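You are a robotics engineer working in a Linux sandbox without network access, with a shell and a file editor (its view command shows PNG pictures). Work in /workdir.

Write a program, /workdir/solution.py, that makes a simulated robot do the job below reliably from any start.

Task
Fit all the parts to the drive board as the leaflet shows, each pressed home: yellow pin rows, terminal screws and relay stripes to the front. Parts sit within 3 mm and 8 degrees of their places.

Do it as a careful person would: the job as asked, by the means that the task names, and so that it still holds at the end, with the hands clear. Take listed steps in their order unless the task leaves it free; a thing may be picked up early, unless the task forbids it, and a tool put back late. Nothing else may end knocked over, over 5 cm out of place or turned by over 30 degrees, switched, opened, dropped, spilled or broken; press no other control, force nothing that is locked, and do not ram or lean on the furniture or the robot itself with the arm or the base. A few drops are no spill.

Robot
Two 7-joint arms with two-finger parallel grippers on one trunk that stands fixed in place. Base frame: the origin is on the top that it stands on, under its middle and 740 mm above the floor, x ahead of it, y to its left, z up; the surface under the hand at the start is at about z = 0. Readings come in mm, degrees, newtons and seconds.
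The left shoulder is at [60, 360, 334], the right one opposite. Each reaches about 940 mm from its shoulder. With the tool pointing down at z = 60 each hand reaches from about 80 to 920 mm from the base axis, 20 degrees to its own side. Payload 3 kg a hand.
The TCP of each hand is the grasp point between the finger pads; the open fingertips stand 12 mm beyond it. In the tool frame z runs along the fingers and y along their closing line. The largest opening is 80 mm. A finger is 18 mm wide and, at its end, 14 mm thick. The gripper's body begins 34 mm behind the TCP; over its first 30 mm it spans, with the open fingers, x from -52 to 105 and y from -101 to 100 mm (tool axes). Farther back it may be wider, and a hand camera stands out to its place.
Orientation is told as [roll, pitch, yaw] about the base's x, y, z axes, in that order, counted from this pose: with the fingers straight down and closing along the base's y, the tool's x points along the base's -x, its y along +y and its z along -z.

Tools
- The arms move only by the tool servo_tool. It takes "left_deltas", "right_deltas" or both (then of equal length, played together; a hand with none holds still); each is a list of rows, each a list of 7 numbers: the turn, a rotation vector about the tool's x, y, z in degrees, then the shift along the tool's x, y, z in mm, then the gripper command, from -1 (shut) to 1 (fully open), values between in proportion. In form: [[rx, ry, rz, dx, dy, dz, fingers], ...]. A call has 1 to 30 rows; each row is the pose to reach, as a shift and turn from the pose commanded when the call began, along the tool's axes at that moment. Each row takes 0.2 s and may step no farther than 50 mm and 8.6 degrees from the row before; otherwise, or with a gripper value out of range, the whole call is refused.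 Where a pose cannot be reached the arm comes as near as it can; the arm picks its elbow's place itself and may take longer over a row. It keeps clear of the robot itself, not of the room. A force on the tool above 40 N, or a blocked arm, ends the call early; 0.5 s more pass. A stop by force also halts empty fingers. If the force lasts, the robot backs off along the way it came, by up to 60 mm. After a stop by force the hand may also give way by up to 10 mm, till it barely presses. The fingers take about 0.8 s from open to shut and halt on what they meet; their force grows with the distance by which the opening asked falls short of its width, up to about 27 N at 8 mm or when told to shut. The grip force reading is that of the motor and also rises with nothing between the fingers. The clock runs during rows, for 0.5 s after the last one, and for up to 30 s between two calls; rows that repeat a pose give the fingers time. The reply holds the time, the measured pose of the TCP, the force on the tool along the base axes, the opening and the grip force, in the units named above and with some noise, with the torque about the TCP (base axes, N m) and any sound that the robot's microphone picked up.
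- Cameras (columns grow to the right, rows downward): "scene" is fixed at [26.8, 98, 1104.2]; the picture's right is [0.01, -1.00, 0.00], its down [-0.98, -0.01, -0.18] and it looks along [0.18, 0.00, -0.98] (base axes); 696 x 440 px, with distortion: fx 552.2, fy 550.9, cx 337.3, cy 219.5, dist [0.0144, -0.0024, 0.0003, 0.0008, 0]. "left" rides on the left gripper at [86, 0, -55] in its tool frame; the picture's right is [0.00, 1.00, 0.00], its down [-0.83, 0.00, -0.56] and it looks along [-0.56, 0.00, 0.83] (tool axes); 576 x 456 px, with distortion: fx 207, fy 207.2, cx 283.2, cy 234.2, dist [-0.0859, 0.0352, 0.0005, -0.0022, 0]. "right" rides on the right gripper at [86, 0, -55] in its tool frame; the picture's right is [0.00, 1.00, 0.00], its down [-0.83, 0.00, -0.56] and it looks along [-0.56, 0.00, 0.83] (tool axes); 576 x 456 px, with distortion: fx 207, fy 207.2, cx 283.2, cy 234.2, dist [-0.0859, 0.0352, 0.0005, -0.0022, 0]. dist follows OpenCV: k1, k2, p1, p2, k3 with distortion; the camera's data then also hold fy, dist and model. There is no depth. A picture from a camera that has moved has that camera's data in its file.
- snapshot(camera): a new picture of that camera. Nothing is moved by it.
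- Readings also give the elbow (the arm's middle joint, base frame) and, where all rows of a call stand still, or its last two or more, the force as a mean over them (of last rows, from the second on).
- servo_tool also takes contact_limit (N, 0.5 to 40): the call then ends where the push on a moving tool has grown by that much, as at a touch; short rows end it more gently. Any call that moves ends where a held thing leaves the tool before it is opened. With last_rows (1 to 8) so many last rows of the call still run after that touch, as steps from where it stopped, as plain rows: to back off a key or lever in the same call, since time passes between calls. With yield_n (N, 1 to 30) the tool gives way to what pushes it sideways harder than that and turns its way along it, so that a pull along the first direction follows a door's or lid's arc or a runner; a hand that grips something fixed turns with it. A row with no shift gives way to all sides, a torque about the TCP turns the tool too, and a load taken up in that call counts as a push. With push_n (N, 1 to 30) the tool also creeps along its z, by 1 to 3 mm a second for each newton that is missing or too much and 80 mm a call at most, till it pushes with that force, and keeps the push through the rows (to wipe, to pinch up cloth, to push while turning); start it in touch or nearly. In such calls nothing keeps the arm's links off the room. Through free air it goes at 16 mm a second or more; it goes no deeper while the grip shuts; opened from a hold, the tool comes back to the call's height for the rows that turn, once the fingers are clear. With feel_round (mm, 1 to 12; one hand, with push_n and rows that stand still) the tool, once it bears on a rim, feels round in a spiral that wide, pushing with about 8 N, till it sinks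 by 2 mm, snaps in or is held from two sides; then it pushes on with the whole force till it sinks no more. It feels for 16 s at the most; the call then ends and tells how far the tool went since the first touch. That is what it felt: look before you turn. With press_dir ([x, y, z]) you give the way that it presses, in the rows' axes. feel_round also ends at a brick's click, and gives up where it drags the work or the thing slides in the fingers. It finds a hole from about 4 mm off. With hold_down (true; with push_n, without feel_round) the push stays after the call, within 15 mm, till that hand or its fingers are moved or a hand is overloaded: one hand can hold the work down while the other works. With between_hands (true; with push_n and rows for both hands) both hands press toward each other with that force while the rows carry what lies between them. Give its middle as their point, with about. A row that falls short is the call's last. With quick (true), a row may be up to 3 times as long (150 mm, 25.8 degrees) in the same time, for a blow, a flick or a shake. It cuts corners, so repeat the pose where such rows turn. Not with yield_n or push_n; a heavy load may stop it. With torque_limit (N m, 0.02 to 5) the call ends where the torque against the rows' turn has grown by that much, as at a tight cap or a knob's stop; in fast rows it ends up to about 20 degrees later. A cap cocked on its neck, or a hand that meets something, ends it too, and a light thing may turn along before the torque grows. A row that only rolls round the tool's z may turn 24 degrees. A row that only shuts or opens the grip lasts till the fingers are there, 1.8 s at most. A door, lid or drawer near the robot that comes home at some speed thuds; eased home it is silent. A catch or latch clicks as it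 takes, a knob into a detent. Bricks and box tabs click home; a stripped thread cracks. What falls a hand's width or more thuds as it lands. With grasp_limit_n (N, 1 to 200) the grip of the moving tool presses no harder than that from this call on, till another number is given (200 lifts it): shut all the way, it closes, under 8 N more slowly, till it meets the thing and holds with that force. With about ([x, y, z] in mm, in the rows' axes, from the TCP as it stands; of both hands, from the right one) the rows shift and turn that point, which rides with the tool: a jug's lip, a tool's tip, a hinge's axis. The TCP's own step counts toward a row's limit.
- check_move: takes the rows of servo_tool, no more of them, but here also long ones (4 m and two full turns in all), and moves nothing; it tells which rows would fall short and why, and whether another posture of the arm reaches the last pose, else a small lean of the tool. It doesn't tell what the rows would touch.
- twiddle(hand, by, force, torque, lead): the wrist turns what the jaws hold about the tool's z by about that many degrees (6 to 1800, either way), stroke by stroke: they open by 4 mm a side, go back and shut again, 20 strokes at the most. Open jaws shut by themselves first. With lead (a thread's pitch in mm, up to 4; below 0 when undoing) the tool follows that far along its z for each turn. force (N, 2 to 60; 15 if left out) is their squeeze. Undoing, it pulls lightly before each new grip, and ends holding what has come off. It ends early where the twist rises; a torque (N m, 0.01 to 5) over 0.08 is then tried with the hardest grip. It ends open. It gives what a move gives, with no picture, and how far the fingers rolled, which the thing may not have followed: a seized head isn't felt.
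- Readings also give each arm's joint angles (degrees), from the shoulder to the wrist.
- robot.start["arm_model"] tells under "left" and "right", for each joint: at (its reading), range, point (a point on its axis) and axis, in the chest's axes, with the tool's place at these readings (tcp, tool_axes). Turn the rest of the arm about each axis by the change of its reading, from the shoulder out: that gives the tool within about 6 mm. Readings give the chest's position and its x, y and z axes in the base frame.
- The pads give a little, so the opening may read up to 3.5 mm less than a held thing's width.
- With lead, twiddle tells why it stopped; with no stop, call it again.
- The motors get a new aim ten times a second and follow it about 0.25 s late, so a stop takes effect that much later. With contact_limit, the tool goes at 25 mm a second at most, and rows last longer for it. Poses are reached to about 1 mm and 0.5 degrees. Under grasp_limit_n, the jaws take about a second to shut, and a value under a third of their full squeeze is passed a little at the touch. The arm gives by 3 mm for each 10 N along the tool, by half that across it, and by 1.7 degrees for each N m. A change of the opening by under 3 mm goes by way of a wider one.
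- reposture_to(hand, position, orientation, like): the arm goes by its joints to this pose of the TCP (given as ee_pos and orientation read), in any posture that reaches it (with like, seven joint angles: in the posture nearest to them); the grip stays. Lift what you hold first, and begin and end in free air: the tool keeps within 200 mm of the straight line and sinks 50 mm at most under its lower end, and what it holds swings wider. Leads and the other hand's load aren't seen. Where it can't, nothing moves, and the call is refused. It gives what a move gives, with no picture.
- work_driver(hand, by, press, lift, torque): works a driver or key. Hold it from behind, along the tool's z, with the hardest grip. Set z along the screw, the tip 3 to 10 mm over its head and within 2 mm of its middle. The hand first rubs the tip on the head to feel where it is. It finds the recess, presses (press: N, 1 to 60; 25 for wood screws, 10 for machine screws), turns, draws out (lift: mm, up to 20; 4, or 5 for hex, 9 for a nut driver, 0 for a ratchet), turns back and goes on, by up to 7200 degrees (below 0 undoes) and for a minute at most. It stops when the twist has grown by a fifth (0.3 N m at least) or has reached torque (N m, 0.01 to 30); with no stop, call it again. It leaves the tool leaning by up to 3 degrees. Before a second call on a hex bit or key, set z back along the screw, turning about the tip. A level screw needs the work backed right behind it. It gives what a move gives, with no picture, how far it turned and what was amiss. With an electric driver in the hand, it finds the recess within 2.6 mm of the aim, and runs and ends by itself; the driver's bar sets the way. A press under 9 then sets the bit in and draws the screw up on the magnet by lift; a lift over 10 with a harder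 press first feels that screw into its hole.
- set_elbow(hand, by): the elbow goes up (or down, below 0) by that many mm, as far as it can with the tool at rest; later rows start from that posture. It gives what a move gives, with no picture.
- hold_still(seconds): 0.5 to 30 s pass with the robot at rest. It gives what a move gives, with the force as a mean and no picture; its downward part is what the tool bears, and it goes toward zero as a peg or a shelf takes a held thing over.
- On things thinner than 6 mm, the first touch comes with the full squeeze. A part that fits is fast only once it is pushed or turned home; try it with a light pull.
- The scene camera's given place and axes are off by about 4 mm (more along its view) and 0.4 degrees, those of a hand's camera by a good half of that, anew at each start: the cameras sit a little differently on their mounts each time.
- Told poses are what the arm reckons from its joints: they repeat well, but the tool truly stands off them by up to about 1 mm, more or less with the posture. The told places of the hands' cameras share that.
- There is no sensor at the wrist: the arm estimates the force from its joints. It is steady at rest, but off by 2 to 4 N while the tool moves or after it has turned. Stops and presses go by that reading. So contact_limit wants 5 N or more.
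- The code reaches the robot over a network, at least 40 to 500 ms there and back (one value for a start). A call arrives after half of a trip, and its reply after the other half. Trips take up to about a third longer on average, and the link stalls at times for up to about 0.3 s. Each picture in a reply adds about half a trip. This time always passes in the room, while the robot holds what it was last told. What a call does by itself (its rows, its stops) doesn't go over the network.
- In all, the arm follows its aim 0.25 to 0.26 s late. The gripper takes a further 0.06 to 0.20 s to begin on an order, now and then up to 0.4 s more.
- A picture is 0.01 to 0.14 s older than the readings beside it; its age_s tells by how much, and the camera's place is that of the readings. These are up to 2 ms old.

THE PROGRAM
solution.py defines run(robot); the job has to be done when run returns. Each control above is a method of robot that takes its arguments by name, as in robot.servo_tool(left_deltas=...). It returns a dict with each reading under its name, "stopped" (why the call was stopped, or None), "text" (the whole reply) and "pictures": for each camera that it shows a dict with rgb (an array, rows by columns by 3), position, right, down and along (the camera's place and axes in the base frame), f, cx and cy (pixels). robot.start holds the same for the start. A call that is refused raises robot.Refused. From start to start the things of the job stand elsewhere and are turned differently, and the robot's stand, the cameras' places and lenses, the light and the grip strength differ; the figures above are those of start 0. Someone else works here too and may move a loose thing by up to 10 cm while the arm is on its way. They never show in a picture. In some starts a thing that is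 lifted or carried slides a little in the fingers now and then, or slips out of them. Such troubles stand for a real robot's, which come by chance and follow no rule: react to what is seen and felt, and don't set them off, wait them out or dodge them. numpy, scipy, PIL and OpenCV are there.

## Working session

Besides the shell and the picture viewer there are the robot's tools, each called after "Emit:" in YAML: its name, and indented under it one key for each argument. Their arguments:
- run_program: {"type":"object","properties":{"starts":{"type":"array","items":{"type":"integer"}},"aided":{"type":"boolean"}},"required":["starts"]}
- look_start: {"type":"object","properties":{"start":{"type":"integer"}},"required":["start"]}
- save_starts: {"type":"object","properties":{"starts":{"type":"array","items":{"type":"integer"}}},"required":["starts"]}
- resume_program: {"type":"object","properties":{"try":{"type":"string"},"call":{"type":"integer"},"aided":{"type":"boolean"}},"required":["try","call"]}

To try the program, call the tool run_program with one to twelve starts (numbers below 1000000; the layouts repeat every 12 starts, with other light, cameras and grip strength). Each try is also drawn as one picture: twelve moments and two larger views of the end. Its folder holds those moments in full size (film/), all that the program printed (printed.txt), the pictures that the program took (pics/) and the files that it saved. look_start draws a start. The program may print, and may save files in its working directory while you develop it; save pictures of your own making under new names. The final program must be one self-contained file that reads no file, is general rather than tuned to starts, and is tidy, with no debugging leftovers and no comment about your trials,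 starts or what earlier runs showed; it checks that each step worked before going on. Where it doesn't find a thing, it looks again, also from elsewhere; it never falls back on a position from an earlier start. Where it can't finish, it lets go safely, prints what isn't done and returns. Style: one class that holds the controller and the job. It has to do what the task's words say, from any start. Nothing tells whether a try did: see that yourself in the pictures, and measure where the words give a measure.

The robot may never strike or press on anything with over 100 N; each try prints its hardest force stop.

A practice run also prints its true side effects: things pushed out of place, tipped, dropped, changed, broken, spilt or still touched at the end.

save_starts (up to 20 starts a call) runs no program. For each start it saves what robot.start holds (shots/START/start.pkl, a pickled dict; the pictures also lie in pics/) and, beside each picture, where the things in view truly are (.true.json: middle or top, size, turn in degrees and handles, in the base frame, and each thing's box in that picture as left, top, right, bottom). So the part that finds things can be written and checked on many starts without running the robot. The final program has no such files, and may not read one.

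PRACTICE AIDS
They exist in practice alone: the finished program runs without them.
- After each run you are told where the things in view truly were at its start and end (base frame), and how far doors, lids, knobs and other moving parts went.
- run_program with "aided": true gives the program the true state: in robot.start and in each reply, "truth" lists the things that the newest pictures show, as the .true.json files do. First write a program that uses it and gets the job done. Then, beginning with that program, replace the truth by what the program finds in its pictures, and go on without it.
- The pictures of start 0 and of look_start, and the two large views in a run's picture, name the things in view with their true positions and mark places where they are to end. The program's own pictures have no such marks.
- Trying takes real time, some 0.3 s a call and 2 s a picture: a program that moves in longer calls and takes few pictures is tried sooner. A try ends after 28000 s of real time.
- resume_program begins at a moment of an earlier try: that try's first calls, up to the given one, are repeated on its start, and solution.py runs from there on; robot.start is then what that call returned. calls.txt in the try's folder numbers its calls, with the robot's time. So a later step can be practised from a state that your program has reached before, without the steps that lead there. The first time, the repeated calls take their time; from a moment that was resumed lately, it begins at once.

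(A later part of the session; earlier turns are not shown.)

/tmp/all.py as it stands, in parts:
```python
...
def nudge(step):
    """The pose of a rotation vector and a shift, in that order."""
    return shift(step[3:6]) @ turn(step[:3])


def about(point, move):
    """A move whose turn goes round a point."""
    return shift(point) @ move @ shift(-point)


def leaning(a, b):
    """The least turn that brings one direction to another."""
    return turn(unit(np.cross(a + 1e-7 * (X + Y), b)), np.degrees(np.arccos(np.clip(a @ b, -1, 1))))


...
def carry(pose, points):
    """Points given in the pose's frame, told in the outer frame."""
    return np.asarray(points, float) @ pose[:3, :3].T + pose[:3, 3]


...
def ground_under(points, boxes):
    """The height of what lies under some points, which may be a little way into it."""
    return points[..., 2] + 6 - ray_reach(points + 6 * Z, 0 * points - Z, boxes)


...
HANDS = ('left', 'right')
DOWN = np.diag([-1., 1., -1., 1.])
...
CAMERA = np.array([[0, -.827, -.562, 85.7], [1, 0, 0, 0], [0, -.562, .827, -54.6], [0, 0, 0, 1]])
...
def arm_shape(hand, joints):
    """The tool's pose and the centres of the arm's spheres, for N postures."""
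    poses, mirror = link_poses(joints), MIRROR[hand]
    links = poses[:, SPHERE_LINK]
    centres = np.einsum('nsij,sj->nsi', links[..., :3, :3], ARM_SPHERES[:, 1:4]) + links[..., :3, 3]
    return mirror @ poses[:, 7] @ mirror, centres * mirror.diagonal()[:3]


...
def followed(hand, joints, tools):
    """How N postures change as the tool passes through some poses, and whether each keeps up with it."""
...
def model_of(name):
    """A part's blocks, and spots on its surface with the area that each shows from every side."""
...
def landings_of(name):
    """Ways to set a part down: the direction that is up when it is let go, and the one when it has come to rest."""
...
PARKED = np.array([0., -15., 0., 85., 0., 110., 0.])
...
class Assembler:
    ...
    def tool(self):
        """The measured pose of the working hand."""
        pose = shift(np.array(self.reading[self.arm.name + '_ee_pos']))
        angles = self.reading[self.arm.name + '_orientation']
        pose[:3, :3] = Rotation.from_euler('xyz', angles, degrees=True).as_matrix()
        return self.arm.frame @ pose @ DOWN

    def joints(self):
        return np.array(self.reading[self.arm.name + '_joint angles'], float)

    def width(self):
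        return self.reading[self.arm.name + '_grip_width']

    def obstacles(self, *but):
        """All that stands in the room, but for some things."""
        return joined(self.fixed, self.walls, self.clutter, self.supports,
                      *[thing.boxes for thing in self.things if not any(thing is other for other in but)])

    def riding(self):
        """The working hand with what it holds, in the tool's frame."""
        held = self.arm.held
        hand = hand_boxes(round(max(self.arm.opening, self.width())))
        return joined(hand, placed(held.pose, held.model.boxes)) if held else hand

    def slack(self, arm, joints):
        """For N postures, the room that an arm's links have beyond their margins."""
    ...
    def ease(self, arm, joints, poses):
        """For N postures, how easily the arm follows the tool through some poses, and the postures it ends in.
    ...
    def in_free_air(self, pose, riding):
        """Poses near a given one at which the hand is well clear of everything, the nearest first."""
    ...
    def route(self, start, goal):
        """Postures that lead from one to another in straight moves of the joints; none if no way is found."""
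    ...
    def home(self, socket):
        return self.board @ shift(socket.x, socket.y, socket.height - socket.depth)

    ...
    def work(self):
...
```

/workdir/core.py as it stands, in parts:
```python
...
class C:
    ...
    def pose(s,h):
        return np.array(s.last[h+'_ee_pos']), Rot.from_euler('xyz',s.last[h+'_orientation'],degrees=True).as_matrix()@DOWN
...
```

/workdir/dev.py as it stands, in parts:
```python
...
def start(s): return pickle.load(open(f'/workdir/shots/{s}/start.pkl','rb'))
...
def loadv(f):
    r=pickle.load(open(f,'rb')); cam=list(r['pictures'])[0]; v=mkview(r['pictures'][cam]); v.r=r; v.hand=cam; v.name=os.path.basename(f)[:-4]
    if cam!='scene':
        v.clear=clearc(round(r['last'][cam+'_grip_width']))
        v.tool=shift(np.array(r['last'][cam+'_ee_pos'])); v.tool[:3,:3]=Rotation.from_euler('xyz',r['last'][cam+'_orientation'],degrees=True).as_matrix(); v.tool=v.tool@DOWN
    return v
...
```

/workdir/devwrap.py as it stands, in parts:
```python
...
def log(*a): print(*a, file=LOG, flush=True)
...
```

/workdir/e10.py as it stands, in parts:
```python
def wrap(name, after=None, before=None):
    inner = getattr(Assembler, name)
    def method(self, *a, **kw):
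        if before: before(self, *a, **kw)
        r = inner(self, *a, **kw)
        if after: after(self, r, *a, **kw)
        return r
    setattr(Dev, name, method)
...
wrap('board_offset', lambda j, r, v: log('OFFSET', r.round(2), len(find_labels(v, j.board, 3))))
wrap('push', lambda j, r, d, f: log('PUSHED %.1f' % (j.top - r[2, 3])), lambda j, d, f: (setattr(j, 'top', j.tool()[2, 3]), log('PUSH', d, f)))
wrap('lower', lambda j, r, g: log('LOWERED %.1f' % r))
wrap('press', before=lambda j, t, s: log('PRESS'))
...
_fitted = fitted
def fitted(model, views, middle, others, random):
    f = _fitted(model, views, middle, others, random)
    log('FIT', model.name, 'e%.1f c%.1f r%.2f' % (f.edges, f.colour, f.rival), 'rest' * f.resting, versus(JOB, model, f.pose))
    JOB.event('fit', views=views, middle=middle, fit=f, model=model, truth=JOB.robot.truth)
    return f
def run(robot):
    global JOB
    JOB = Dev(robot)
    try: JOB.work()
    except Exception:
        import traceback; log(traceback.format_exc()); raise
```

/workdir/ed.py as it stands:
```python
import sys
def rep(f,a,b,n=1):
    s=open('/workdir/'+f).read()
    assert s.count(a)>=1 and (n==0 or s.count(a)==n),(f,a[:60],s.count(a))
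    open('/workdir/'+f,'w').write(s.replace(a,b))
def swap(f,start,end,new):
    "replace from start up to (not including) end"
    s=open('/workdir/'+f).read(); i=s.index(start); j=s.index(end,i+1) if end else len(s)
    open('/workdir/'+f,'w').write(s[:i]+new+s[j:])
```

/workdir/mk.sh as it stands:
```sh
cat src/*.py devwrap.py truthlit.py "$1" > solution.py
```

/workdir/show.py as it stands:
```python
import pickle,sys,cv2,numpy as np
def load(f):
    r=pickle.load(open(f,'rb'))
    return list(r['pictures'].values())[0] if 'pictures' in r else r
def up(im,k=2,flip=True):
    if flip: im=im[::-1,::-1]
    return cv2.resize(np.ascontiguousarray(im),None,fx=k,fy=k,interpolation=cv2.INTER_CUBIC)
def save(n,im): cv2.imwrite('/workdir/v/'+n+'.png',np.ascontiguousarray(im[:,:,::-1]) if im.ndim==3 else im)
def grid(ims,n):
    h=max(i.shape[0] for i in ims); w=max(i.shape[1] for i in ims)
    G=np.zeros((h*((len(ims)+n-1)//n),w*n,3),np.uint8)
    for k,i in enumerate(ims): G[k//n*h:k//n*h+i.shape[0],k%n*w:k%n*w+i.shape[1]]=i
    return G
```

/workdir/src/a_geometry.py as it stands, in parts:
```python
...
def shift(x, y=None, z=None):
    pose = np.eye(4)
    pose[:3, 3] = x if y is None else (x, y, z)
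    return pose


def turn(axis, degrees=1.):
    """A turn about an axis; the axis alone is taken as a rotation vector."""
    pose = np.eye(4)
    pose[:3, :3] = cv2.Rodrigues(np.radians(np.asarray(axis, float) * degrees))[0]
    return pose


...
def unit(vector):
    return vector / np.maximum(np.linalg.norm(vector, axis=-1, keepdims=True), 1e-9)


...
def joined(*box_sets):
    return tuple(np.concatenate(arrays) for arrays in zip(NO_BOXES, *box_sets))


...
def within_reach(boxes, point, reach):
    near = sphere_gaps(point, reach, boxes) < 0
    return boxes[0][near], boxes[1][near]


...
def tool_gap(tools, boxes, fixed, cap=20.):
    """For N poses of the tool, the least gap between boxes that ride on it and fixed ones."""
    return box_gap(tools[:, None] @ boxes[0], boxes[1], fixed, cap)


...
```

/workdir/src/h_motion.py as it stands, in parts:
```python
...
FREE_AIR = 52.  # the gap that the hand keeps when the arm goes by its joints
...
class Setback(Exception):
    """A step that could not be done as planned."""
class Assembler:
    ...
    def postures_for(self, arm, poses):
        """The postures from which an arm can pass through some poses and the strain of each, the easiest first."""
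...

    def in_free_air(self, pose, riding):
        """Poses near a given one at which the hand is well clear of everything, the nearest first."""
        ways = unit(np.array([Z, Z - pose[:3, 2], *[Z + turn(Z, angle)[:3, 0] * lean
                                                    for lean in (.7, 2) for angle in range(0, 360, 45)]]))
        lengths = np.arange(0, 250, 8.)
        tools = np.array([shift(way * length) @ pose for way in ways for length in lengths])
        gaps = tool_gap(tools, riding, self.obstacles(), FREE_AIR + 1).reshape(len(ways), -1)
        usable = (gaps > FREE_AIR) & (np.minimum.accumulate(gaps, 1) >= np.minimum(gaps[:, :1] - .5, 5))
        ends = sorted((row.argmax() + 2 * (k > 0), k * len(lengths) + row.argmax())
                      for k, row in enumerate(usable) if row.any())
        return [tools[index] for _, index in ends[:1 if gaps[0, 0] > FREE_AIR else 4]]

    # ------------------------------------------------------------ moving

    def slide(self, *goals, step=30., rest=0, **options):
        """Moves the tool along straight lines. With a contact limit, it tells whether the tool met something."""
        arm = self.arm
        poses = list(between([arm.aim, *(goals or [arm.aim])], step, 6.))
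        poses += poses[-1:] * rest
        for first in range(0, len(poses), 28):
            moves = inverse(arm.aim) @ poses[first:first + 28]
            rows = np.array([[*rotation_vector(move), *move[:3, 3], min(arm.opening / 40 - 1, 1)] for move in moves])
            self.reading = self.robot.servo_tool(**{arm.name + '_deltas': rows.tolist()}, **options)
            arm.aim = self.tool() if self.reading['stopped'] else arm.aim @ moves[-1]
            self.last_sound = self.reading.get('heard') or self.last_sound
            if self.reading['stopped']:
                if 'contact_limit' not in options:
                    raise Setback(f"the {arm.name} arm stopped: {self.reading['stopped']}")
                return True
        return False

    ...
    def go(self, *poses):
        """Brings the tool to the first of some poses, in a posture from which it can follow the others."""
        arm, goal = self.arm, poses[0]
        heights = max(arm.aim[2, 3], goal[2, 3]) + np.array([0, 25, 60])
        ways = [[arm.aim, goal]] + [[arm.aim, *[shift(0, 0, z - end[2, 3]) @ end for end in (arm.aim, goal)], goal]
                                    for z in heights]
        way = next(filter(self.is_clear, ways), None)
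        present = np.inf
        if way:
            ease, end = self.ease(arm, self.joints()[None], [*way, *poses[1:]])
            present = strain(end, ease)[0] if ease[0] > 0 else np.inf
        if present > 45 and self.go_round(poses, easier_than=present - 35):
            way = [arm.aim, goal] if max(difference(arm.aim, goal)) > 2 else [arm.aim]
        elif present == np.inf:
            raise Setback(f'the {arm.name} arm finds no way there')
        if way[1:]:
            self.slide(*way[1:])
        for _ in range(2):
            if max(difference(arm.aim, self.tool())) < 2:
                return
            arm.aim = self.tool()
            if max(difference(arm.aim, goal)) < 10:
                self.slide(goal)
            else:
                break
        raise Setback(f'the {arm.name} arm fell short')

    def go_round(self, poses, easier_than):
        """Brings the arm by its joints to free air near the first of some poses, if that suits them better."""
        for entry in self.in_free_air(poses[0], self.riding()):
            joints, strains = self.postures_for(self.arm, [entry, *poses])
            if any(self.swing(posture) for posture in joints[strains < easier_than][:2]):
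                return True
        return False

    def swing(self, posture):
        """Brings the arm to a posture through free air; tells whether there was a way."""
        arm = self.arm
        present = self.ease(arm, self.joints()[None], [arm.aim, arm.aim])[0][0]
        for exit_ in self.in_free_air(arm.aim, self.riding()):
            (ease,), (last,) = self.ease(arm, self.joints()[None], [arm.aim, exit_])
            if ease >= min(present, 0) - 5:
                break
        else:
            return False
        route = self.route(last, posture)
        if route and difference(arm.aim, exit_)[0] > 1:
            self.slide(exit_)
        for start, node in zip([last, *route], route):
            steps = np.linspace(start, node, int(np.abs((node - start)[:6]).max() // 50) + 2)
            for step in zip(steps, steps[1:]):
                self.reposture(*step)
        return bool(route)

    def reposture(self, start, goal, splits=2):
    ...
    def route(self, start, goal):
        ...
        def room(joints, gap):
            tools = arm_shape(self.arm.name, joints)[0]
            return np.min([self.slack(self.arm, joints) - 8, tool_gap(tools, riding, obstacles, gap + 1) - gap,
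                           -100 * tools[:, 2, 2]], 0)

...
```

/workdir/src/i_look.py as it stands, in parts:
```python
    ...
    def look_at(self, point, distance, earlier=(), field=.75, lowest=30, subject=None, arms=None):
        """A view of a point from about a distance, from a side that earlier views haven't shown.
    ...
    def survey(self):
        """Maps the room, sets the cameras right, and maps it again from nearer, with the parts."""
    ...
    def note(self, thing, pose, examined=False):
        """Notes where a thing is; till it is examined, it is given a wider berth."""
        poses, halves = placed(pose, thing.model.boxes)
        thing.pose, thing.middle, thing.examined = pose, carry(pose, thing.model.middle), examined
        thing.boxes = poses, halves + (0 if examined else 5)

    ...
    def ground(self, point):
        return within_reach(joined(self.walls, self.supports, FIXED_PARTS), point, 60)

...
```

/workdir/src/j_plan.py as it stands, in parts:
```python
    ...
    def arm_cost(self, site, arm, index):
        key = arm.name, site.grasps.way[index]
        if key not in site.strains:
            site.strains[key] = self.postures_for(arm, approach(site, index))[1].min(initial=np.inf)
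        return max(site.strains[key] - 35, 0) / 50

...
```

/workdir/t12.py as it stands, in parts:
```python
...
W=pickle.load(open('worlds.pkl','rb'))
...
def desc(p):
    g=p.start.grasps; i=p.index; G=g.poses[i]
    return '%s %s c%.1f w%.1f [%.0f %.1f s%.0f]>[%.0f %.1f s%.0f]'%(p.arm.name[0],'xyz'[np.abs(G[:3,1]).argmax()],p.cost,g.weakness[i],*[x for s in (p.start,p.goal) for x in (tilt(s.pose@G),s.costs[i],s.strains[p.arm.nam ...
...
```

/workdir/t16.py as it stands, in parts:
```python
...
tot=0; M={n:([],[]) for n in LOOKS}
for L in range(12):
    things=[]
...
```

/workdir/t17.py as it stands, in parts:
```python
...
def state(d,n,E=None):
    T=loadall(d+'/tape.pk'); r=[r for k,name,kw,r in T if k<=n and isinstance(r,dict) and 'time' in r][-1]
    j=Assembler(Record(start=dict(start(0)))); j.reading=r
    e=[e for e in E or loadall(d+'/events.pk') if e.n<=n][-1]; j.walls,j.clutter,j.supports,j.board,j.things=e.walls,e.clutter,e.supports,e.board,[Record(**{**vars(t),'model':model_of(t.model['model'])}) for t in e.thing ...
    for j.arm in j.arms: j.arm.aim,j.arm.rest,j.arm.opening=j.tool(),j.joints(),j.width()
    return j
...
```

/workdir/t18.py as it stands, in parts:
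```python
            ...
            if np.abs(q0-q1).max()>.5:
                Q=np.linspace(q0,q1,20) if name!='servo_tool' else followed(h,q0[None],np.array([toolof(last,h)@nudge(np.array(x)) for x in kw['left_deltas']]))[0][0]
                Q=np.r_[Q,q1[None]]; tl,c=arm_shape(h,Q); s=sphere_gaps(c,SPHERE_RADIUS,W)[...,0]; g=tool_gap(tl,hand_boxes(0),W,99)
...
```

```bash
cd /workdir && cat > t20.py <<'EOF'
# why does swing fail: t20.py DIR n hand
from dev import *
from t17 import state
def trace(d,n,h):
    j=state('/workdir/runs/'+d,n); j.arm=j.arms[h]; arm=j.arm
    print(d,n,'q',j.joints(),'pos',arm.aim[:3,3].round(),'present',j.ease(arm,j.joints()[None],[arm.aim,arm.aim])[0], 'gap',tool_gap(arm.aim[None],j.riding(),j.obstacles(),60))
    for ex in j.in_free_air(arm.aim,j.riding()):
        (e,),(last,)=j.ease(arm,j.joints()[None],[arm.aim,ex]); t0=time.time()
        r=j.route(last,PARKED)
        print('  exit',(ex-arm.aim)[:3,3].round(),'ease %.0f'%e,last.round(),'route',[x.round().astype(int).tolist() for x in r],'%.1fs'%(time.time()-t0))
    return j
if __name__=='__main__':
    for a in (('016_start0',314,0),('016_start0',916,0),('016_start0',982,0),('016_start1',977,0),('016_start1',983,0)): trace(*a)
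EOF
python3 t20.py; sed -n 196,345p src/a_geometry.py
```

```text
016_start0 314 q [ 83.1  64.7 -57.8 157.  138.9  16.   -7.6] pos [372. 518.  73.] present [16.03] gap [13.7]
  exit [-40. -40.  29.] ease -20 [ 95.  53. -60. 165. 139.   7.  -5.] route [] 1.2s
  exit [  0. -41.  59.] ease 12 [ 92.  45. -67. 161. 127.  -1.  -4.] route [[131, 32, -58, 141, 119, -17, -13], [0, -15, 0, 85, 0, 110, 0]] 0.7s
  exit [-39. -39.  79.] ease -26 [103.  40. -75. 168. 127.  -3.  -6.] route [[90, 8, -59, 163, 113, 2, -16], [49, 6, -24, 141, 71, 81, -29], [0, -15, 0, 85, 0, 110, 0]] 0.4s
  exit [  0. -86.  43.] ease 15 [ 91.  41. -58. 157. 130.  -8.  -2.] route [[89, -15, -7, 123, 117, -25, -4], [0, -15, 0, 85, 0, 110, 0]] 0.7s
016_start0 916 q [ -14.9    7.7    1.8  159.   -19.1   31.6 -137.4] pos [363. 441.  58.] present [14.04] gap [14.29]
  exit [-40. -40.  29.] ease 5 [ -12.   -4.    6.  168.  -13.   35. -137.] route [[17, -24, 12, 166, -19, 48, -159], [0, -15, 0, 85, 0, 110, 0]] 0.2s
  exit [-39. -39.  79.] ease 5 [ -11.  -16.    6.  168.   -8.   46. -141.] route [[-5, -30, 31, 139, -41, 100, -93], [0, -15, 0, 85, 0, 110, 0]] 0.2s
  exit [  0. -69.  98.] ease 12 [  -8.  -13.    9.  161.   -5.   51. -138.] route [[2, -28, 20, 145, 6, 52, -107], [0, -15, 0, 85, 0, 110, 0]] 0.1s
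  exit [  -0. -165.   82.] ease 12 [  -0.   -8.   17.  158.    2.   49. -128.] route [[2, -5, 18, 160, 6, 50, -127], [27, -5, -1, 122, -3, 100, -27], [0, -15, 0, 85, 0, 110, 0]] 0.2s
016_start0 982 q [-16.8  12.9   4.1 155.6  18.5  12.7  66.3] pos [439. 455.  55.] present [7.57] gap [15.28]
016_start1 977 q [ 48.7  10.4  23.2 166.6  -6.4   0.8 -46.6] pos [140.  29.  53.] present [6.32] gap [12.01]
  exit [35. 35. 25.] ease -99 [ 10.   1.  63. 171.  27.   7. -78.] route [[0, -15, 0, 85, 0, 110, 0]] 0.0s
  exit [26. 26. 52.] ease -99 [ 24. -10.  56. 169.  42.  17. -85.] route [[0, -15, 0, 85, 0, 110, 0]] 0.0s
  exit [ 0. 41. 59.] ease -99 [ 34. -16.  52. 172.  50.  20. -86.] route [[0, -15, 0, 85, 0, 110, 0]] 0.0s
  exit [46.  0. 66.] ease 6 [ 21.  -8.  53. 165.  32.  20. -80.] route [[0, -15, 0, 85, 0, 110, 0]] 0.0s
016_start1 983 q [ 48.7  10.5  23.  166.6  -7.3   0.8 -45.8] pos [139.  28.  53.] present [6.4] gap [11.31]
  exit [30. 30. 21.] ease 2 [ 13.   3.  58. 171.  16.   5. -69.] route [[0, -15, 0, 85, 0, 110, 0]] 0.0s
  exit [26. 26. 52.] ease -99 [ 24. -10.  56. 169.  42.  17. -85.] route [[0, -15, 0, 85, 0, 110, 0]] 0.0s
  exit [ 0. 41. 59.] ease -99 [ 34. -16.  53. 172.  50.  20. -86.] route [[0, -15, 0, 85, 0, 110, 0]] 0.0s
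  exit [46.  0. 66.] ease 6 [ 21.  -8.  54. 165.  32.  20. -80.] route [[0, -15, 0, 85, 0, 110, 0]] 0.0s
    (0, 0, 0, -300, 74), (0, 0, 0, -240, 64), (0, 0, 0, -180, 59), (0, 0, 0, -130, 59), (0, 0, -30, -75, 58),
    (0, 0, -75, 0, 62), (0, 0, -25, 0, 59),
    (1, 0, 0, 25, 59), (1, 0, 0, 75, 62), (1, 0, -75, 30, 58), (1, 0, -130, 0, 59), (1, 0, -175, 0, 59),
    (2, 0, 0, -100, 59), (2, 0, 0, -60, 57), (2, 42, 28, -30, 57), (2, 82, 64, 0, 61), (2, 82, 20, 0, 59),
    (3, 0, 0, 20, 59), (3, 0, 0, 64, 61), (3, -42, 30, 28, 57), (3, -82, 60, 0, 57), (3, -82, 100, 0, 59),
    (4, 0, 0, -235, 59), (4, 0, 20, -195, 54), (4, 0, 55, -150, 46), (4, 0, 72, -105, 44), (4, 0, 80, -60, 46),
    (4, 0, 80, 0, 56), (4, 0, 45, 0, 52),
    (5, 0, 0, 0, 52), (5, 45, 10, 0, 52), (5, 88, 40, 0, 53), (5, 88, -12, 0, 52), (6, 0, 0, 62, 48)], float)
SPHERE_LINK = ARM_SPHERES[:, 0].astype(int)
SPHERE_RADIUS = ARM_SPHERES[:, 4]
FINGER_END = 12.
CAMERA = np.array([[0, -.827, -.562, 85.7], [1, 0, 0, 0], [0, -.562, .827, -54.6], [0, 0, 0, 1]])
HAND_BODY = joined(
    boxes_of([(-18, 18, -97, 97, -50, -34), (-25, 25, -101, 101, -60, -41), (-32, 32, -104, 104, -100, -56),
              (-52, -20, -16, 16, -75, -43), (-27, 27, -104, 104, -138, -100), (-43, 43, -43, 43, -150, -97)]),
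    boxes_of([(-12, 12, -12, 12, -25, 0)], CAMERA),
    boxes_of([(-36, 36, -6, 6, -6, 6)], shift(60, 0, -82) @ turn(Y, -26)))
ARM_FEET = boxes_of([row for side in (360, -360) for row in ((-95, 45, side - 96, side + 96, 0, 40),
                                                             (-80, 60, side - 68, side + 68, 0, 140))])
TRUNK = joined(boxes_of([(-125, 73, -27, 27, 76, 106), (-50, 50, -50, 50, 0, 30), (-45, 45, -38, 38, 0, 76)]),
               boxes_of([(-19, 19, -19, 19, 0, 1200)], shift(0, 0, 100) @ turn(Y, -14)))
FIXED_PARTS = joined(TRUNK, ARM_FEET, *[boxes_of([(0, 70, -96, 96, 0, 16), (0, 102, -72, 72, 0, 20),
                                                  (0, 126, -40, 40, 0, 100)], shift(0, side, 0)) for side in (360, -360)])


def link_poses(joints):
    """The poses of the right arm's seven links and its tool, for N postures."""
    angles = np.radians(np.atleast_2d(joints) * JOINT_SIGN + JOINT_ZERO)
    turns = np.tile(np.eye(4), angles.shape + (1, 1))
    turns[..., 0, 0] = turns[..., 1, 1] = np.cos(angles)
    turns[..., 1, 0], turns[..., 0, 1] = np.sin(angles), -np.sin(angles)
    steps = [*(LINK_STEPS @ turns).swapaxes(0, 1), TOOL_STEP]
    return np.stack(list(itertools.accumulate(steps, np.matmul, initial=shift(SHOULDER)))[1:], 1)


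def arm_shape(hand, joints):
    """The tool's pose and the centres of the arm's spheres, for N postures."""
    poses, mirror = link_poses(joints), MIRROR[hand]
    links = poses[:, SPHERE_LINK]
    centres = np.einsum('nsij,sj->nsi', links[..., :3, :3], ARM_SPHERES[:, 1:4]) + links[..., :3, 3]
    return mirror @ poses[:, 7] @ mirror, centres * mirror.diagonal()[:3]


def postures(hand, tool, last_joint=None, margin=1.):
    """All postures that reach the tool's pose, for a range of angles of the last joint."""
    tool = MIRROR[hand] @ tool @ MIRROR[hand]
    if last_joint is None:
        last_joint = np.arange(JOINT_LOW[6] + 2, JOINT_HIGH[6], 3.)
    t7 = np.radians(last_joint)
    x6 = np.sin(t7)[:, None] * tool[:3, 1] - np.cos(t7)[:, None] * tool[:3, 0]
    y6 = -tool[:3, 2]
    reach = SHOULDER - (tool[:3, 3] + TOOL_LENGTH * y6 - LINKS[6][0] * x6)
    upper, lower, crank = LINKS[2][1], LINKS[4][1], LINKS[3][0]
    l1, l2 = np.hypot(upper, crank), np.hypot(lower, crank)
    found = []
    with np.errstate(invalid='ignore'):
        t4 = (np.arctan2(upper, crank) + np.arctan2(lower, crank) - 2 * np.pi
              + np.arccos((l1 * l1 + l2 * l2 - dot(reach, reach)) / (2 * l1 * l2)))
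        c4, s4 = np.cos(t4)[:, None], np.sin(t4)[:, None]
        across, along = crank - crank * c4 - upper * s4, crank * s4 - upper * c4 - lower
        a, b = dot(reach, x6), reach @ y6
        for wrist in (1, -1):
            t6 = np.arctan2(a, b) + wrist * np.arccos(along[:, 0] / np.hypot(a, b))
            c6, s6 = np.cos(t6)[:, None], np.sin(t6)[:, None]
            z5, x5 = s6 * x6 + c6 * y6, c6 * x6 - s6 * y6
            x4 = unit((reach - along * z5) / across)
            t5 = np.arctan2(-dot(x5, np.cross(x4, z5)), dot(x5, x4))
            x3, z3 = c4 * x4 - s4 * z5, s4 * x4 + c4 * z5
            t1, t2 = np.arctan2(z3[:, 1], z3[:, 0]), np.arccos(z3[:, 2])
            z2 = np.stack([-np.sin(t1), np.cos(t1), 0 * t1], 1)
            t3 = np.arctan2(dot(x3, z2), dot(x3, np.cross(z2, z3)))
            found += [np.stack([t1, t2, t3, t4, t5, t6, t7], 1),
                      np.stack([t1 + np.pi, -t2, t3 + np.pi, t4, t5, t6, t7], 1)]
    joints = (np.degrees(np.concatenate(found)) - JOINT_ZERO) * JOINT_SIGN
    joints = (joints[np.isfinite(joints).all(1)] - JOINT_LOW) % 360 + JOINT_LOW
    return joints[joint_room(joints).min(1) >= margin]


def followed(hand, joints, tools):
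    """How N postures change as the tool passes through some poses, and whether each keeps up with it."""
    track, keeps_up = [], np.ones(len(joints), bool)
    for tool in MIRROR[hand] @ tools @ MIRROR[hand]:
        for _ in range(3):
            poses = link_poses(joints)
            axes, at = poses[:, :7, :3, 2] * JOINT_SIGN[:, None], poses[:, 7, :3]
            miss = np.c_[tool[:3, 3] - at[..., 3], 100 * np.cross(at[..., :3], tool[:3, :3], axis=-2).sum(-1)]
            rates = np.concatenate([np.cross(axes, at[:, None, :, 3] - poses[:, :7, :3, 3]), 200 * axes], -1)
            free = rates * np.clip(joint_room(joints) / 6, .01, 1)[..., None]
            step = free @ np.linalg.solve(rates.swapaxes(1, 2) @ free + np.eye(6), miss[..., None])
            joints = np.clip(joints + np.clip(np.degrees(step[..., 0]), -9, 9), JOINT_LOW, JOINT_HIGH)
        keeps_up &= np.abs(miss).max(1) < 1
        track.append(joints)
    return np.stack(track, 1), keeps_up


def joint_room(joints):
    return np.minimum(joints - JOINT_LOW, JOINT_HIGH - joints)


@functools.cache
def finger_boxes(opening):
    """The boxes of both fingers in the tool's frame."""
    sides = [turn(Z, angle) @ shift(0, opening / 2, 0) for angle in (0, 180)]
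    return joined(*[boxes_of([(-9, 9, 0, 14, -8, FINGER_END)], side) for side in sides],
                  *[boxes_of([(-9.5, 9.5, -11, 0, -46, -4)], side @ shift(0, 14, FINGER_END) @ turn(X, 19))
                    for side in sides])


def tool_gap(tools, boxes, fixed, cap=20.):
    """For N poses of the tool, the least gap between boxes that ride on it and fixed ones."""
    return box_gap(tools[:, None] @ boxes[0], boxes[1], fixed, cap)


def hand_boxes(opening):
    return joined(HAND_BODY, finger_boxes(opening))


def hand_to_spheres(tools, boxes, centres, radii):
    """For N poses of the tool, the least gap between boxes that ride on it and spheres."""
    in_tool = (centres - tools[:, None, :3, 3]) @ tools[:, :3, :3]
    return sphere_gaps(in_tool, radii, boxes).min((1, 2))


def spheres_gap(centres, radii, other_centres, other_radii):
    """For N places of some spheres, the least gap to other spheres."""
    squares = (dot(centres, centres)[..., None] + dot(other_centres, other_centres)[..., None, :]
               - 2 * centres @ other_centres.swapaxes(-1, -2))
    return (np.sqrt(np.abs(squares)) - radii[:, None] - other_radii).min((-1, -2))


def own_gap(tools, centres):
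    """For N postures, the least gap between the hand or wrist and the same arm's lower links."""
    number = np.arange(len(SPHERE_LINK)) - np.argmax(SPHERE_LINK == 4)
    lower, wrist = SPHERE_LINK <= 1, number >= 3
    near = lower | ((number >= 0) & (number < 4))
    return np.minimum(spheres_gap(centres[:, lower], SPHERE_RADIUS[lower], centres[:, wrist], SPHERE_RADIUS[wrist] - 5),
                      hand_to_spheres(tools, HAND_BODY, centres[:, near], SPHERE_RADIUS[near]))


def strain(joints, ease):
    """How awkward N postures are, given the room that each has."""
    twist = np.maximum(np.abs(joints[:, [0, 2, 4]]) - (90, 60, 70), 0).sum(1)
    return np.maximum(20 - ease, 0) ** 2 / 3 + np.linalg.norm(joints * (.2, .1, .4, 0, .3, 0, 0), axis=1) + twist
```

```bash
cd /workdir && sed -n 141,169p src/a_geometry.py; cat > a.py <<'EOF'
from t20 import *
j=trace('016_start0',982,0); pose=j.arm.aim
ways = unit(np.array([Z, Z - pose[:3, 2], *[Z + turn(Z, angle)[:3, 0] * lean for lean in (.7, 2) for angle in range(0, 360, 45)]]))
lengths = np.arange(0, 250, 24.)
for way in ways[:10]: print(way.round(1),tool_gap(np.array([shift(way*l)@pose for l in lengths]),j.riding(),j.obstacles(),53).round())
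print([(p[:3,3].round(),h.round()) for p,h in zip(*within_reach(joined(j.clutter,j.walls),pose[:3,3],200))])
EOF
python3 a.py
```

```text
def box_gap(poses, halves, fixed, cap):
    """For each of N places of B moving boxes, the least gap to the fixed boxes (cap at most)."""
    fixed_poses, fixed_halves = fixed
    gaps = np.full(len(poses), float(cap))
    near = sphere_gaps(poses[..., :3, 3], np.linalg.norm(halves, axis=-1), fixed) < cap
    n, b, m = np.nonzero(near)
    if not len(n):
        return gaps
    to_fixed = fixed_poses[m, :3, :3].transpose(0, 2, 1)
    axes = to_fixed @ poses[n, b, :3, :3]
    offset = np.einsum('kij,kj->ki', to_fixed, poses[n, b, :3, 3] - fixed_poses[m, :3, 3])
    mine, other = np.broadcast_to(halves, poses.shape[:2] + (3,))[n, b], fixed_halves[m]
    size = np.abs(axes)
    gap = (np.abs(offset) - other - np.einsum('kij,kj->ki', size, mine)).max(1)
    n, axes, offset, mine, other, size, gap = (
        a[gap < cap] for a in (n, axes, offset, mine, other, size, gap))
    along_mine = np.abs(np.einsum('kij,ki->kj', axes, offset)) - mine - np.einsum('kij,ki->kj', size, other)
    gap = np.maximum(gap, along_mine.max(1, initial=-np.inf))
    u, v = [1, 2, 0], [2, 0, 1]
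    for i in range(3):
        across = (np.abs(offset[:, [v[i]]] * axes[:, u[i]] - offset[:, [u[i]]] * axes[:, v[i]])
                  - other[:, [u[i]]] * size[:, v[i]] - other[:, [v[i]]] * size[:, u[i]]
                  - mine[:, u] * size[:, i, v] - mine[:, v] * size[:, i, u])
        length = np.sqrt(np.maximum(1 - axes[:, i] ** 2, 1e-9))
        gap = np.maximum(gap, np.where(length > 1e-2, across / length, -np.inf).max(1, initial=-np.inf))
    np.minimum.at(gaps, n, gap)
    return gaps


016_start0 982 q [-16.8  12.9   4.1 155.6  18.5  12.7  66.3] pos [439. 455.  55.] present [7.57] gap [15.28]
[0. 0. 1.] [15. 18. 19. 21. 21. 24. 24. 28. 31. 35. 35.]
[-0.  0.  1.] [15. 18. 21. 25. 26. 29. 29. 28. 27. 26. 25.]
[0.6 0.  0.8] [15. 14. 15. 14. 11.  9. 10.  8.  5.  7. 16.]
[0.4 0.4 0.8] [ 15.  23.  15.   6.  -4. -14. -23. -33. -43. -53. -62.]
[0.  0.6 0.8] [  15.   21.    7.   -6.  -20.  -34.  -48.  -61.  -75.  -89. -103.]
[-0.4  0.4  0.8] [ 15.  25.  15.   6.  -4. -14. -23. -33. -43. -53. -62.]
[-0.6  0.   0.8] [15. 17. 22. 24. 31. 35. 35. 35. 35. 35. 35.]
[-0.4 -0.4  0.8] [15. 10.  2.  4. 19. 36. 53. 53. 53. 53. 53.]
[-0.  -0.6  0.8] [ 15.   5.  -8. -11. -10.  -5.   5.  17.  22.  31.  44.]
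[ 0.4 -0.4  0.8] [ 15.   8.  -3. -11. -20. -30. -29. -33. -36. -16.  -5.]
[(array([602., 216.,  20.]), array([218., 116.,  20.])), (array([606., 215.,  40.]), array([217., 112.,  40.])), (array([614., 214.,  60.]), array([216.,  98.,  60.])), (array([624., 214.,  80.]), array([214.,  88.,  80.])), (array([633., 213., 100.]), array([213.,  80., 100.])), (array([642., 213., 120.]), array([212.,  70., 120.])), (array([653., 213., 140.]), array([211.,  60., 140.])), (array([ 300., -482., -100.]), array([1200., 1018.,  100.])), (array([ 300., 1025.,  900.]), array([1200.,  475., 1100.]))]
```

```bash
cd /workdir && cat > a.py <<'EOF'
from ed import *
f='src/h_motion.py'
swap(f,"    def in_free_air(","    # ------------------------------------------------------------ moving",'''    def ways_out(self, pose, bends=1):
        """Ways that lead from a pose to where the hand is well clear of everything, the short and straight first."""
        riding, obstacles = self.riding(), self.obstacles()
        if tool_gap(pose[None], riding, obstacles, FREE_AIR + 1)[0] > FREE_AIR:
            yield [pose]
            return
        leans = [Z + turn(Z, angle)[:3, 0] * lean for lean in (.5, 1.2, 3) for angle in range(0, 360, 30)]
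        tools = np.array([[shift(way * length) @ pose for length in range(0, 250, 10)]
                          for way in unit(np.array([Z, Z - pose[:3, 2], *leans]))])
        gaps = tool_gap(tools.reshape(-1, 4, 4), riding, obstacles, FREE_AIR + 1).reshape(len(tools), -1)
        gaps[np.minimum.accumulate(gaps, 1) < np.minimum(gaps[:, :1] - .5, 5)] = -np.inf
        ends = (gaps > FREE_AIR).argmax(1)
        for index in np.argsort(ends + 2 * (np.arange(len(ends)) > 0)):
            if ends[index]:
                yield [pose, tools[index, ends[index]]]
        for index in np.argsort(-gaps[:, 7])[:3 * bends]:
            if gaps[index, 7] > 0:
                yield from ([pose, *way] for way in itertools.islice(self.ways_out(tools[index, 7], bends - 1), 5))

''')
swap(f,"        if present > 45 and","        if way[1:]:",'''        way = (present > 45 and self.go_round(poses, easier_than=present - 35)) or (present < np.inf and way)
        if not way:
            raise Setback(f'the {arm.name} arm finds no way there')
''')
swap(f,"    def go_round(","        for start, node in zip(",'''    def go_round(self, poses, easier_than):
        """Brings the arm by its joints to free air near the first of some poses, if that suits them better.

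        Returns the rest of the way, or None.
        """
        for way in itertools.islice(self.ways_out(poses[0]), 4 if easier_than < np.inf else 30):
            joints, strains = self.postures_for(self.arm, [*way[::-1], *poses[1:]])
            if any(self.swing(posture) for posture in joints[strains < easier_than][:2]):
                return way[::-1]
        return None

    def swing(self, posture):
        """Brings the arm to a posture through free air; tells whether there was a way."""
        arm = self.arm
        present = self.ease(arm, self.joints()[None], [arm.aim, arm.aim])[0][0]
        exits = ((way, *self.ease(arm, self.joints()[None], [arm.aim, *way])) for way in self.ways_out(arm.aim))
        for way, _, (last,) in itertools.islice((e for e in exits if e[1][0] >= min(present, 0) - 3), 2):
            route = self.route(last, posture)
            if route:
                break
        else:
            return False
        if way[1:]:
            self.slide(*way[1:])
''')
rep(f,"        return bool(route)\n","        return True\n")
rep(f,"-100 * tools[:, 2, 2]], 0)","-100 * tools[:, 2, 2] - 35, joints[:, 1] + 40], 0)")
rep('src/j_plan.py',"- 35, 0) / 50","- 35, 0) / 35")
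EOF
python3 a.py; cat t12.py; cat t13.py; sed -n 72,82p src/a_geometry.py
```

```text
from dev import *
from multiprocessing import Pool
W=pickle.load(open('worlds.pkl','rb'))
W[3].parts.append(('purple gyro module',shift(315,333,11)@turn(Z,55)@turn(X,180)))
def world(L):
    r=Record(start=dict(start(0)))
    for h in HANDS: r.start[h+'_joint angles']=PARKED
    j=Assembler(r); w=W[L]; vars(j).update(vars(w)); j.arm=j.arms[0]
    j.things=[Record(model=model_of(n),socket=None,moves=0) for n,p in w.parts]
    for t,(n,p) in zip(j.things,w.parts): put(t,p)
    return j
def put(t,p): t.pose=p; t.boxes=placed(p,t.model.boxes); t.middle=carry(p,t.model.middle); t.examined=True
def tilt(T): return np.degrees(np.arccos(min(1,-T[2,2])))*np.sign(T[2,0])
def desc(p):
    g=p.start.grasps; i=p.index; G=g.poses[i]
    return '%s %s c%.1f w%.1f [%.0f %.1f s%.0f]>[%.0f %.1f s%.0f]'%(p.arm.name[0],'xyz'[np.abs(G[:3,1]).argmax()],p.cost,g.weakness[i],*[x for s in (p.start,p.goal) for x in (tilt(s.pose@G),s.costs[i],s.strains[p.arm.name,g.way[i]])])+(' skew%d'%p.start.skew if p.start.skew else '')+('' if p.goal.in_socket else ' @%s t%.0f'%(p.goal.pose[:3,3].round().astype(int),yt(p.goal.pose)[1]))
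def job(L):
    j=world(L); out=[]; T=time.time()
    for s in SOCKETS:
        t=next(t for t in j.things if t.model.name==s.name and not t.socket); o='L%d %s %s t%.0f'%(L,s.name[:10],t.middle.round().astype(int),yt(t.pose)[1]); t0=time.time(); c=0
        for k in range(4):
            try: p=j.plan(t,s)
            except Setback as e: o+=' FAIL'; c=99; break
            o+=' | '+desc(p); put(t,p.goal.pose); t.moves+=1; j.arm=p.arm; c+=p.cost
            if p.goal.in_socket: break
        put(t,j.home(s)); t.socket=s
        if c>float(sys.argv[1]): out.append(o+' %.0fs'%(time.time()-t0))
    print('\n'.join(out),'total %.0f'%(time.time()-T),flush=True)
if __name__=='__main__': Pool(2).map(job,eval(sys.argv[2]),1)
from t12 import *
def why(L,xy,show=12):
    j=world(L); t=min(j.things,key=lambda t:np.hypot(*(t.middle[:2]-xy)))
    for s in SOCKETS:
        if s.name==t.model.name: break
        u=next(u for u in j.things if u.model.name==s.name and not u.socket); put(u,j.home(s)); u.socket=s
    S=site_of(t.model,t.pose,j.obstacles(t)); g=S.grasps; idx=np.flatnonzero(np.isfinite(S.costs)); t0=time.time()
    for k in range(0,len(idx),500): check_room(S,idx[k:k+500])
    ok=np.flatnonzero(np.isfinite(S.costs)); ok=ok[np.argsort((S.costs+g.weakness)[ok])]; ok=ok[np.sort(np.unique(g.way[ok],return_index=True)[1])]
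    print('L',L,t.model.name,t.middle,yt(t.pose),len(idx),'ways',len(ok),time.time()-t0); rows=[]
    for i in ok:
        T=approach(S,i)[1]; o=[]
        for a in j.arms:
            q=postures(a.name,T)
            if len(q):
                e=np.minimum(j.slack(a,q),joint_room(q).min(1)); k=e.argmax(); tl,c=arm_shape(a.name,q[k]); o.append((a.name[0],e[k].round(),'own',own_gap(tl,c)[0].round(),'jr',joint_room(q[k]).min().round(),j.arm_cost(S,a,i)))
        rows.append((-max([x[1] for x in o],default=-99),'xyz'[np.abs(g.poses[i][:3,1]).argmax()],tilt(T).round(),g.weakness[i].round(1),S.costs[i].round(1),o))
    for r in sorted(rows)[:show]: print('  ',*r[1:])
if __name__=='__main__':
  for a in eval(sys.argv[1]): why(*a)
def between(poses, length=12., angle=5.):
    """Poses in even steps along straight lines from the first of the given ones to the last."""
    steps = []
    for a, b in zip(poses, poses[1:]):
        move = inverse(a) @ b
        count = int(max(np.divide(difference(a, b), (length, angle)))) + 1
        whole = np.r_[rotation_vector(move), move[:3, 3]]
        steps += [a @ nudge(whole * (k + 1) / count) for k in range(count)]
    return np.array(steps)
```

```bash
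cd /workdir && cat > t21.py <<'EOF'
# kinematic run of the whole job on stored worlds: t21.py "range(12)" [seed]
from t12 import *
import dev
class Mock:
    class Refused(Exception): pass
    def __init__(s):
        s.start=dict(start(0)); s.r=dict(s.start); s.q={h:PARKED.copy() for h in HANDS}; s.r['stopped']=None; s.n=0; s.re=0; s.worst=99
        for h in HANDS: s.r[h+'_grip_width']=0; s.upd(h)
        s.start.update({k:v for k,v in s.r.items() if k!='pictures'})
    def upd(s,h):
        s.n+=1; T=arm_shape(h,s.q[h])[0][0]; s.r=dict(s.r,pictures={}); s.r[h+'_joint angles']=s.q[h].tolist(); s.r[h+'_ee_pos']=T[:3,3].round(1).tolist(); s.r[h+'_orientation']=Rotation.from_matrix((T@DOWN)[:3,:3]).as_euler('xyz',degrees=True).round(1).tolist(); return s.r
    def servo_tool(s,**kw):
        h='left' if 'left_deltas' in kw else 'right'; rows=np.array(kw[h+'_deltas']); T=s.job.arm.aim
        tr=followed(h,s.q[h][None],np.array([T@nudge(r) for r in rows]))[0][0]; s.worst=min(s.worst,s.job.slack(s.job.arm,tr).min())
        s.q[h]=tr[-1]; s.r[h+'_grip_width']=max((rows[-1,6]+1)*40,s.job.w); return s.upd(h)
    def reposture_to(s,hand,like,**kw): s.q[hand]=np.array(like); s.re+=1; return s.upd(hand)
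OUT=[]
_i=Setback.__init__
def _l(self,*a): OUT.append('!%s(%s)'%(a[0][-24:],'<'.join(f.name for f in __import__('traceback').extract_stack()[-4:-2][::-1]))); _i(self,*a)
Setback.__init__=_l
class Sim(Assembler):
    w=0
    def snapshot(s): s.robot.n+=1; return Record(pose=s.tool()@CAMERA)
    def examine(s,t):
        V=[]; m=carry(t.true,t.model.middle)
        for _ in range(3): V.append(s.look_at(np.r_[m[:2],max(m[2],ground_under(m,s.ground(m))+4,4)],85,V,subject=t,arms=s.arms))
        s.note(t,t.true,True)
    def seen_again(s,v,m,p,*a): return Record(pose=p,edges=2,colour=1)
    def board_offset(s,v): return np.zeros(3)
    def take_stock(s,v): pass
    def plan(s,t,k):
        p=s.move=super().plan(t,k); OUT.append('| '+desc(p)); s.cost+=p.cost; return p
    def grip(s,o): s.w=0 if o else float(s.move.start.grasps.width[s.move.index]); super().grip(o)
    def push(s,d): s.slide(shift(0,0,2.5-d)@s.arm.aim); s.robot.n+=6; s.last_sound='snap'; return s.tool()
    def let_go(s,site):
        t=s.arm.held.thing; m=t.model; P=site.pose
        if not site.in_socket and site is not s.move.start:
            up=max(landings_of(m.name),key=lambda l:l[0]@P[2,:3])[1]; Q=about(carry(P,m.middle),leaning(P[:3,:3]@up,Z))@P
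            P=shift(0,0,carry(P,m.corners)[...,2].min()-carry(Q,m.corners)[...,2].min())@Q
        t.true=P; super().let_go(site)
    def fill(s,k):
        OUT.clear(); s.cost=0; n=s.robot.n; t0=time.time(); at={id(t):t.middle for t in s.things}; r=super().fill(k)
        t=min((t for t in s.things if t.model.name==k.name),key=lambda t:np.linalg.norm(t.middle-s.home(k)[:3,3]) if r else -t.setbacks)
        if not r or s.cost>25 or any(o[0]=='!' for o in OUT): s.out.append('L%d %s %s %s %dc %.0fs '%(s.L,k.name[:10],at[id(t)].round().astype(int),'' if r else 'FAIL',s.robot.n-n,time.time()-t0)+' '.join(dict.fromkeys(OUT))[:420])
        return r
def sim(L,seed=0):
    j=Sim(Mock()); j.robot.job=j; w=W[L]; vars(j).update(vars(w)); j.arm=j.arms[0]; j.L=L; j.out=[]; j.random=np.random.default_rng(seed)
    j.things=[Record(model=model_of(n),snapped=False,moves=0,presses=0,setbacks=0,true=p) for n,p in w.parts]
    for t in j.things: j.note(t,t.true)
    return j
def job(L):
    T=time.time(); j=sim(L,int((sys.argv+[0])[2])); j.work()
    print('\n'.join(j.out+['L%d calls %d repost %d slack %.0f time %.0f'%(L,j.robot.n,j.robot.re,j.robot.worst,time.time()-T)]),flush=True)
if __name__=='__main__': Pool(2).map(job,eval(sys.argv[1]),1)
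EOF
time timeout 570 python3 t21.py "[0,1]"
```

```text
multiprocessing.pool.RemoteTraceback: 
"""
Traceback (most recent call last):
  File "/workdir/t21.py", line 52, in job
    T=time.time(); j=sim(L,int((sys.argv+[0])[2])); j.work()
                                                    ~~~~~~^^
  File "/tmp/all.py", line 2027, in work
    self.survey()
    ~~~~~~~~~~~^^
  File "/tmp/all.py", line 1644, in survey
    views = self.overview()
  File "/tmp/all.py", line 1622, in overview
    views.append(self.snapshot(self.robot.start['pictures'][self.arm.name]))
                 ~~~~~~~~~~~~~^^^^^^^^^^^^^^^^^^^^^^^^^^^^^^^^^^^^^^^^^^^^^
TypeError: Sim.snapshot() takes 1 positional argument but 2 were given
"""

The above exception was the direct cause of the following exception:

Traceback (most recent call last):
  File "/workdir/t21.py", line 54, in <module>
    if __name__=='__main__': Pool(2).map(job,eval(sys.argv[1]),1)
                             ~~~~~~~~~~~^^^^^^^^^^^^^^^^^^^^^^^^^
TypeError: Sim.snapshot() takes 1 positional argument but 2 were given

real	0m1.587s
user	0m2.283s
sys	0m0.158s
```

```bash
cd /workdir && cat > a.py <<'EOF'
from ed import *
rep('t21.py',"    def take_stock(s,v): pass\n","    def take_stock(s,v): pass\n    def survey(s): pass\n")
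f='e10.py'
swap(f,"wrap('push'","wrap('lower'","""wrap('push', lambda j, r, d: log('PUSHED %.1f' % (j.top - r[2, 3]), j.last_sound), lambda j, d: (setattr(j, 'top', j.tool()[2, 3]), log('PUSH', d, 0)))
""")
rep(f,"def fitted(model, views, middle, others, random):\n    f = _fitted(model, views, middle, others, random)","def fitted(model, views, middle, others, random, expected):\n    f = _fitted(model, views, middle, others, random, expected)")
rep(f,"'e%.1f c%.1f r%.2f' % (f.edges, f.colour, f.rival)","'e%.1f c%.1f r%.2f a%.0f' % (f.edges, f.colour, f.rival, f.amiss)")
rep(f,"middle=middle, fit=f,","middle=middle, fit=f, expected=expected,")
EOF
python3 a.py; sh mk.sh e10.py; time timeout 570 python3 t21.py "[0,1]"
```

```text
L1 calls 698 repost 139 slack -2 time 101
L0 calls 764 repost 175 slack -2 time 120
real	2m0.626s
user	3m34.801s
sys	0m4.282s
```

```bash
cd /workdir; timeout 575 python3 t21.py "[2,3,4,5,6,7]"
```

```text
L3 purple gyr [315 333   6]  77c 33s | r y c19.6 w1.6 [0 0.2 s16]>[1 0.2 s15] @[376 360  25] t179 | r y c17.6 w3.1 [49 1.7 s74]>[-40 1.2 s37] @[260 -84  25] t90 | r y c5.6 w3.2 [-28 0.5 s35]>[45 1.8 s38]
L3 calls 712 repost 134 slack 5 time 138
Not done: a blue blade fuse is not fitted.
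L2 red driver [440 379   8]  89c 36s | l y c15.8 w1.3 [-6 0.1 s22]>[-6 0.1 s103] @[360 385  29] t124 | l y c13.2 w2.1 [59 2.2 s29]>[-30 1.5 s28] @[365 381  20] t35 | r x c1.4 w1.4 [5 0.0 s30]>[5 0.0 s13]
L2 yellow bla [286 -14   2]  59c 13s | r x c16.0 w3.5 [-9 1.2 s32]>[-9 0.2 s29] skew-15 @[287 -81  16] t86 | l x c9.1 w3.3 [-36 1.1 s81]>[50 3.1 s12]
L2 blue blade [412 191   6] FAIL 93c 49s !e up the blue blade fuse(plan<advance)
L2 blue blade [412 191   6] FAIL 91c 51s !e up the blue blade fuse(plan<advance)
L2 calls 958 repost 212 slack -1 time 274
L5 calls 760 repost 183 slack -0 time 138
```

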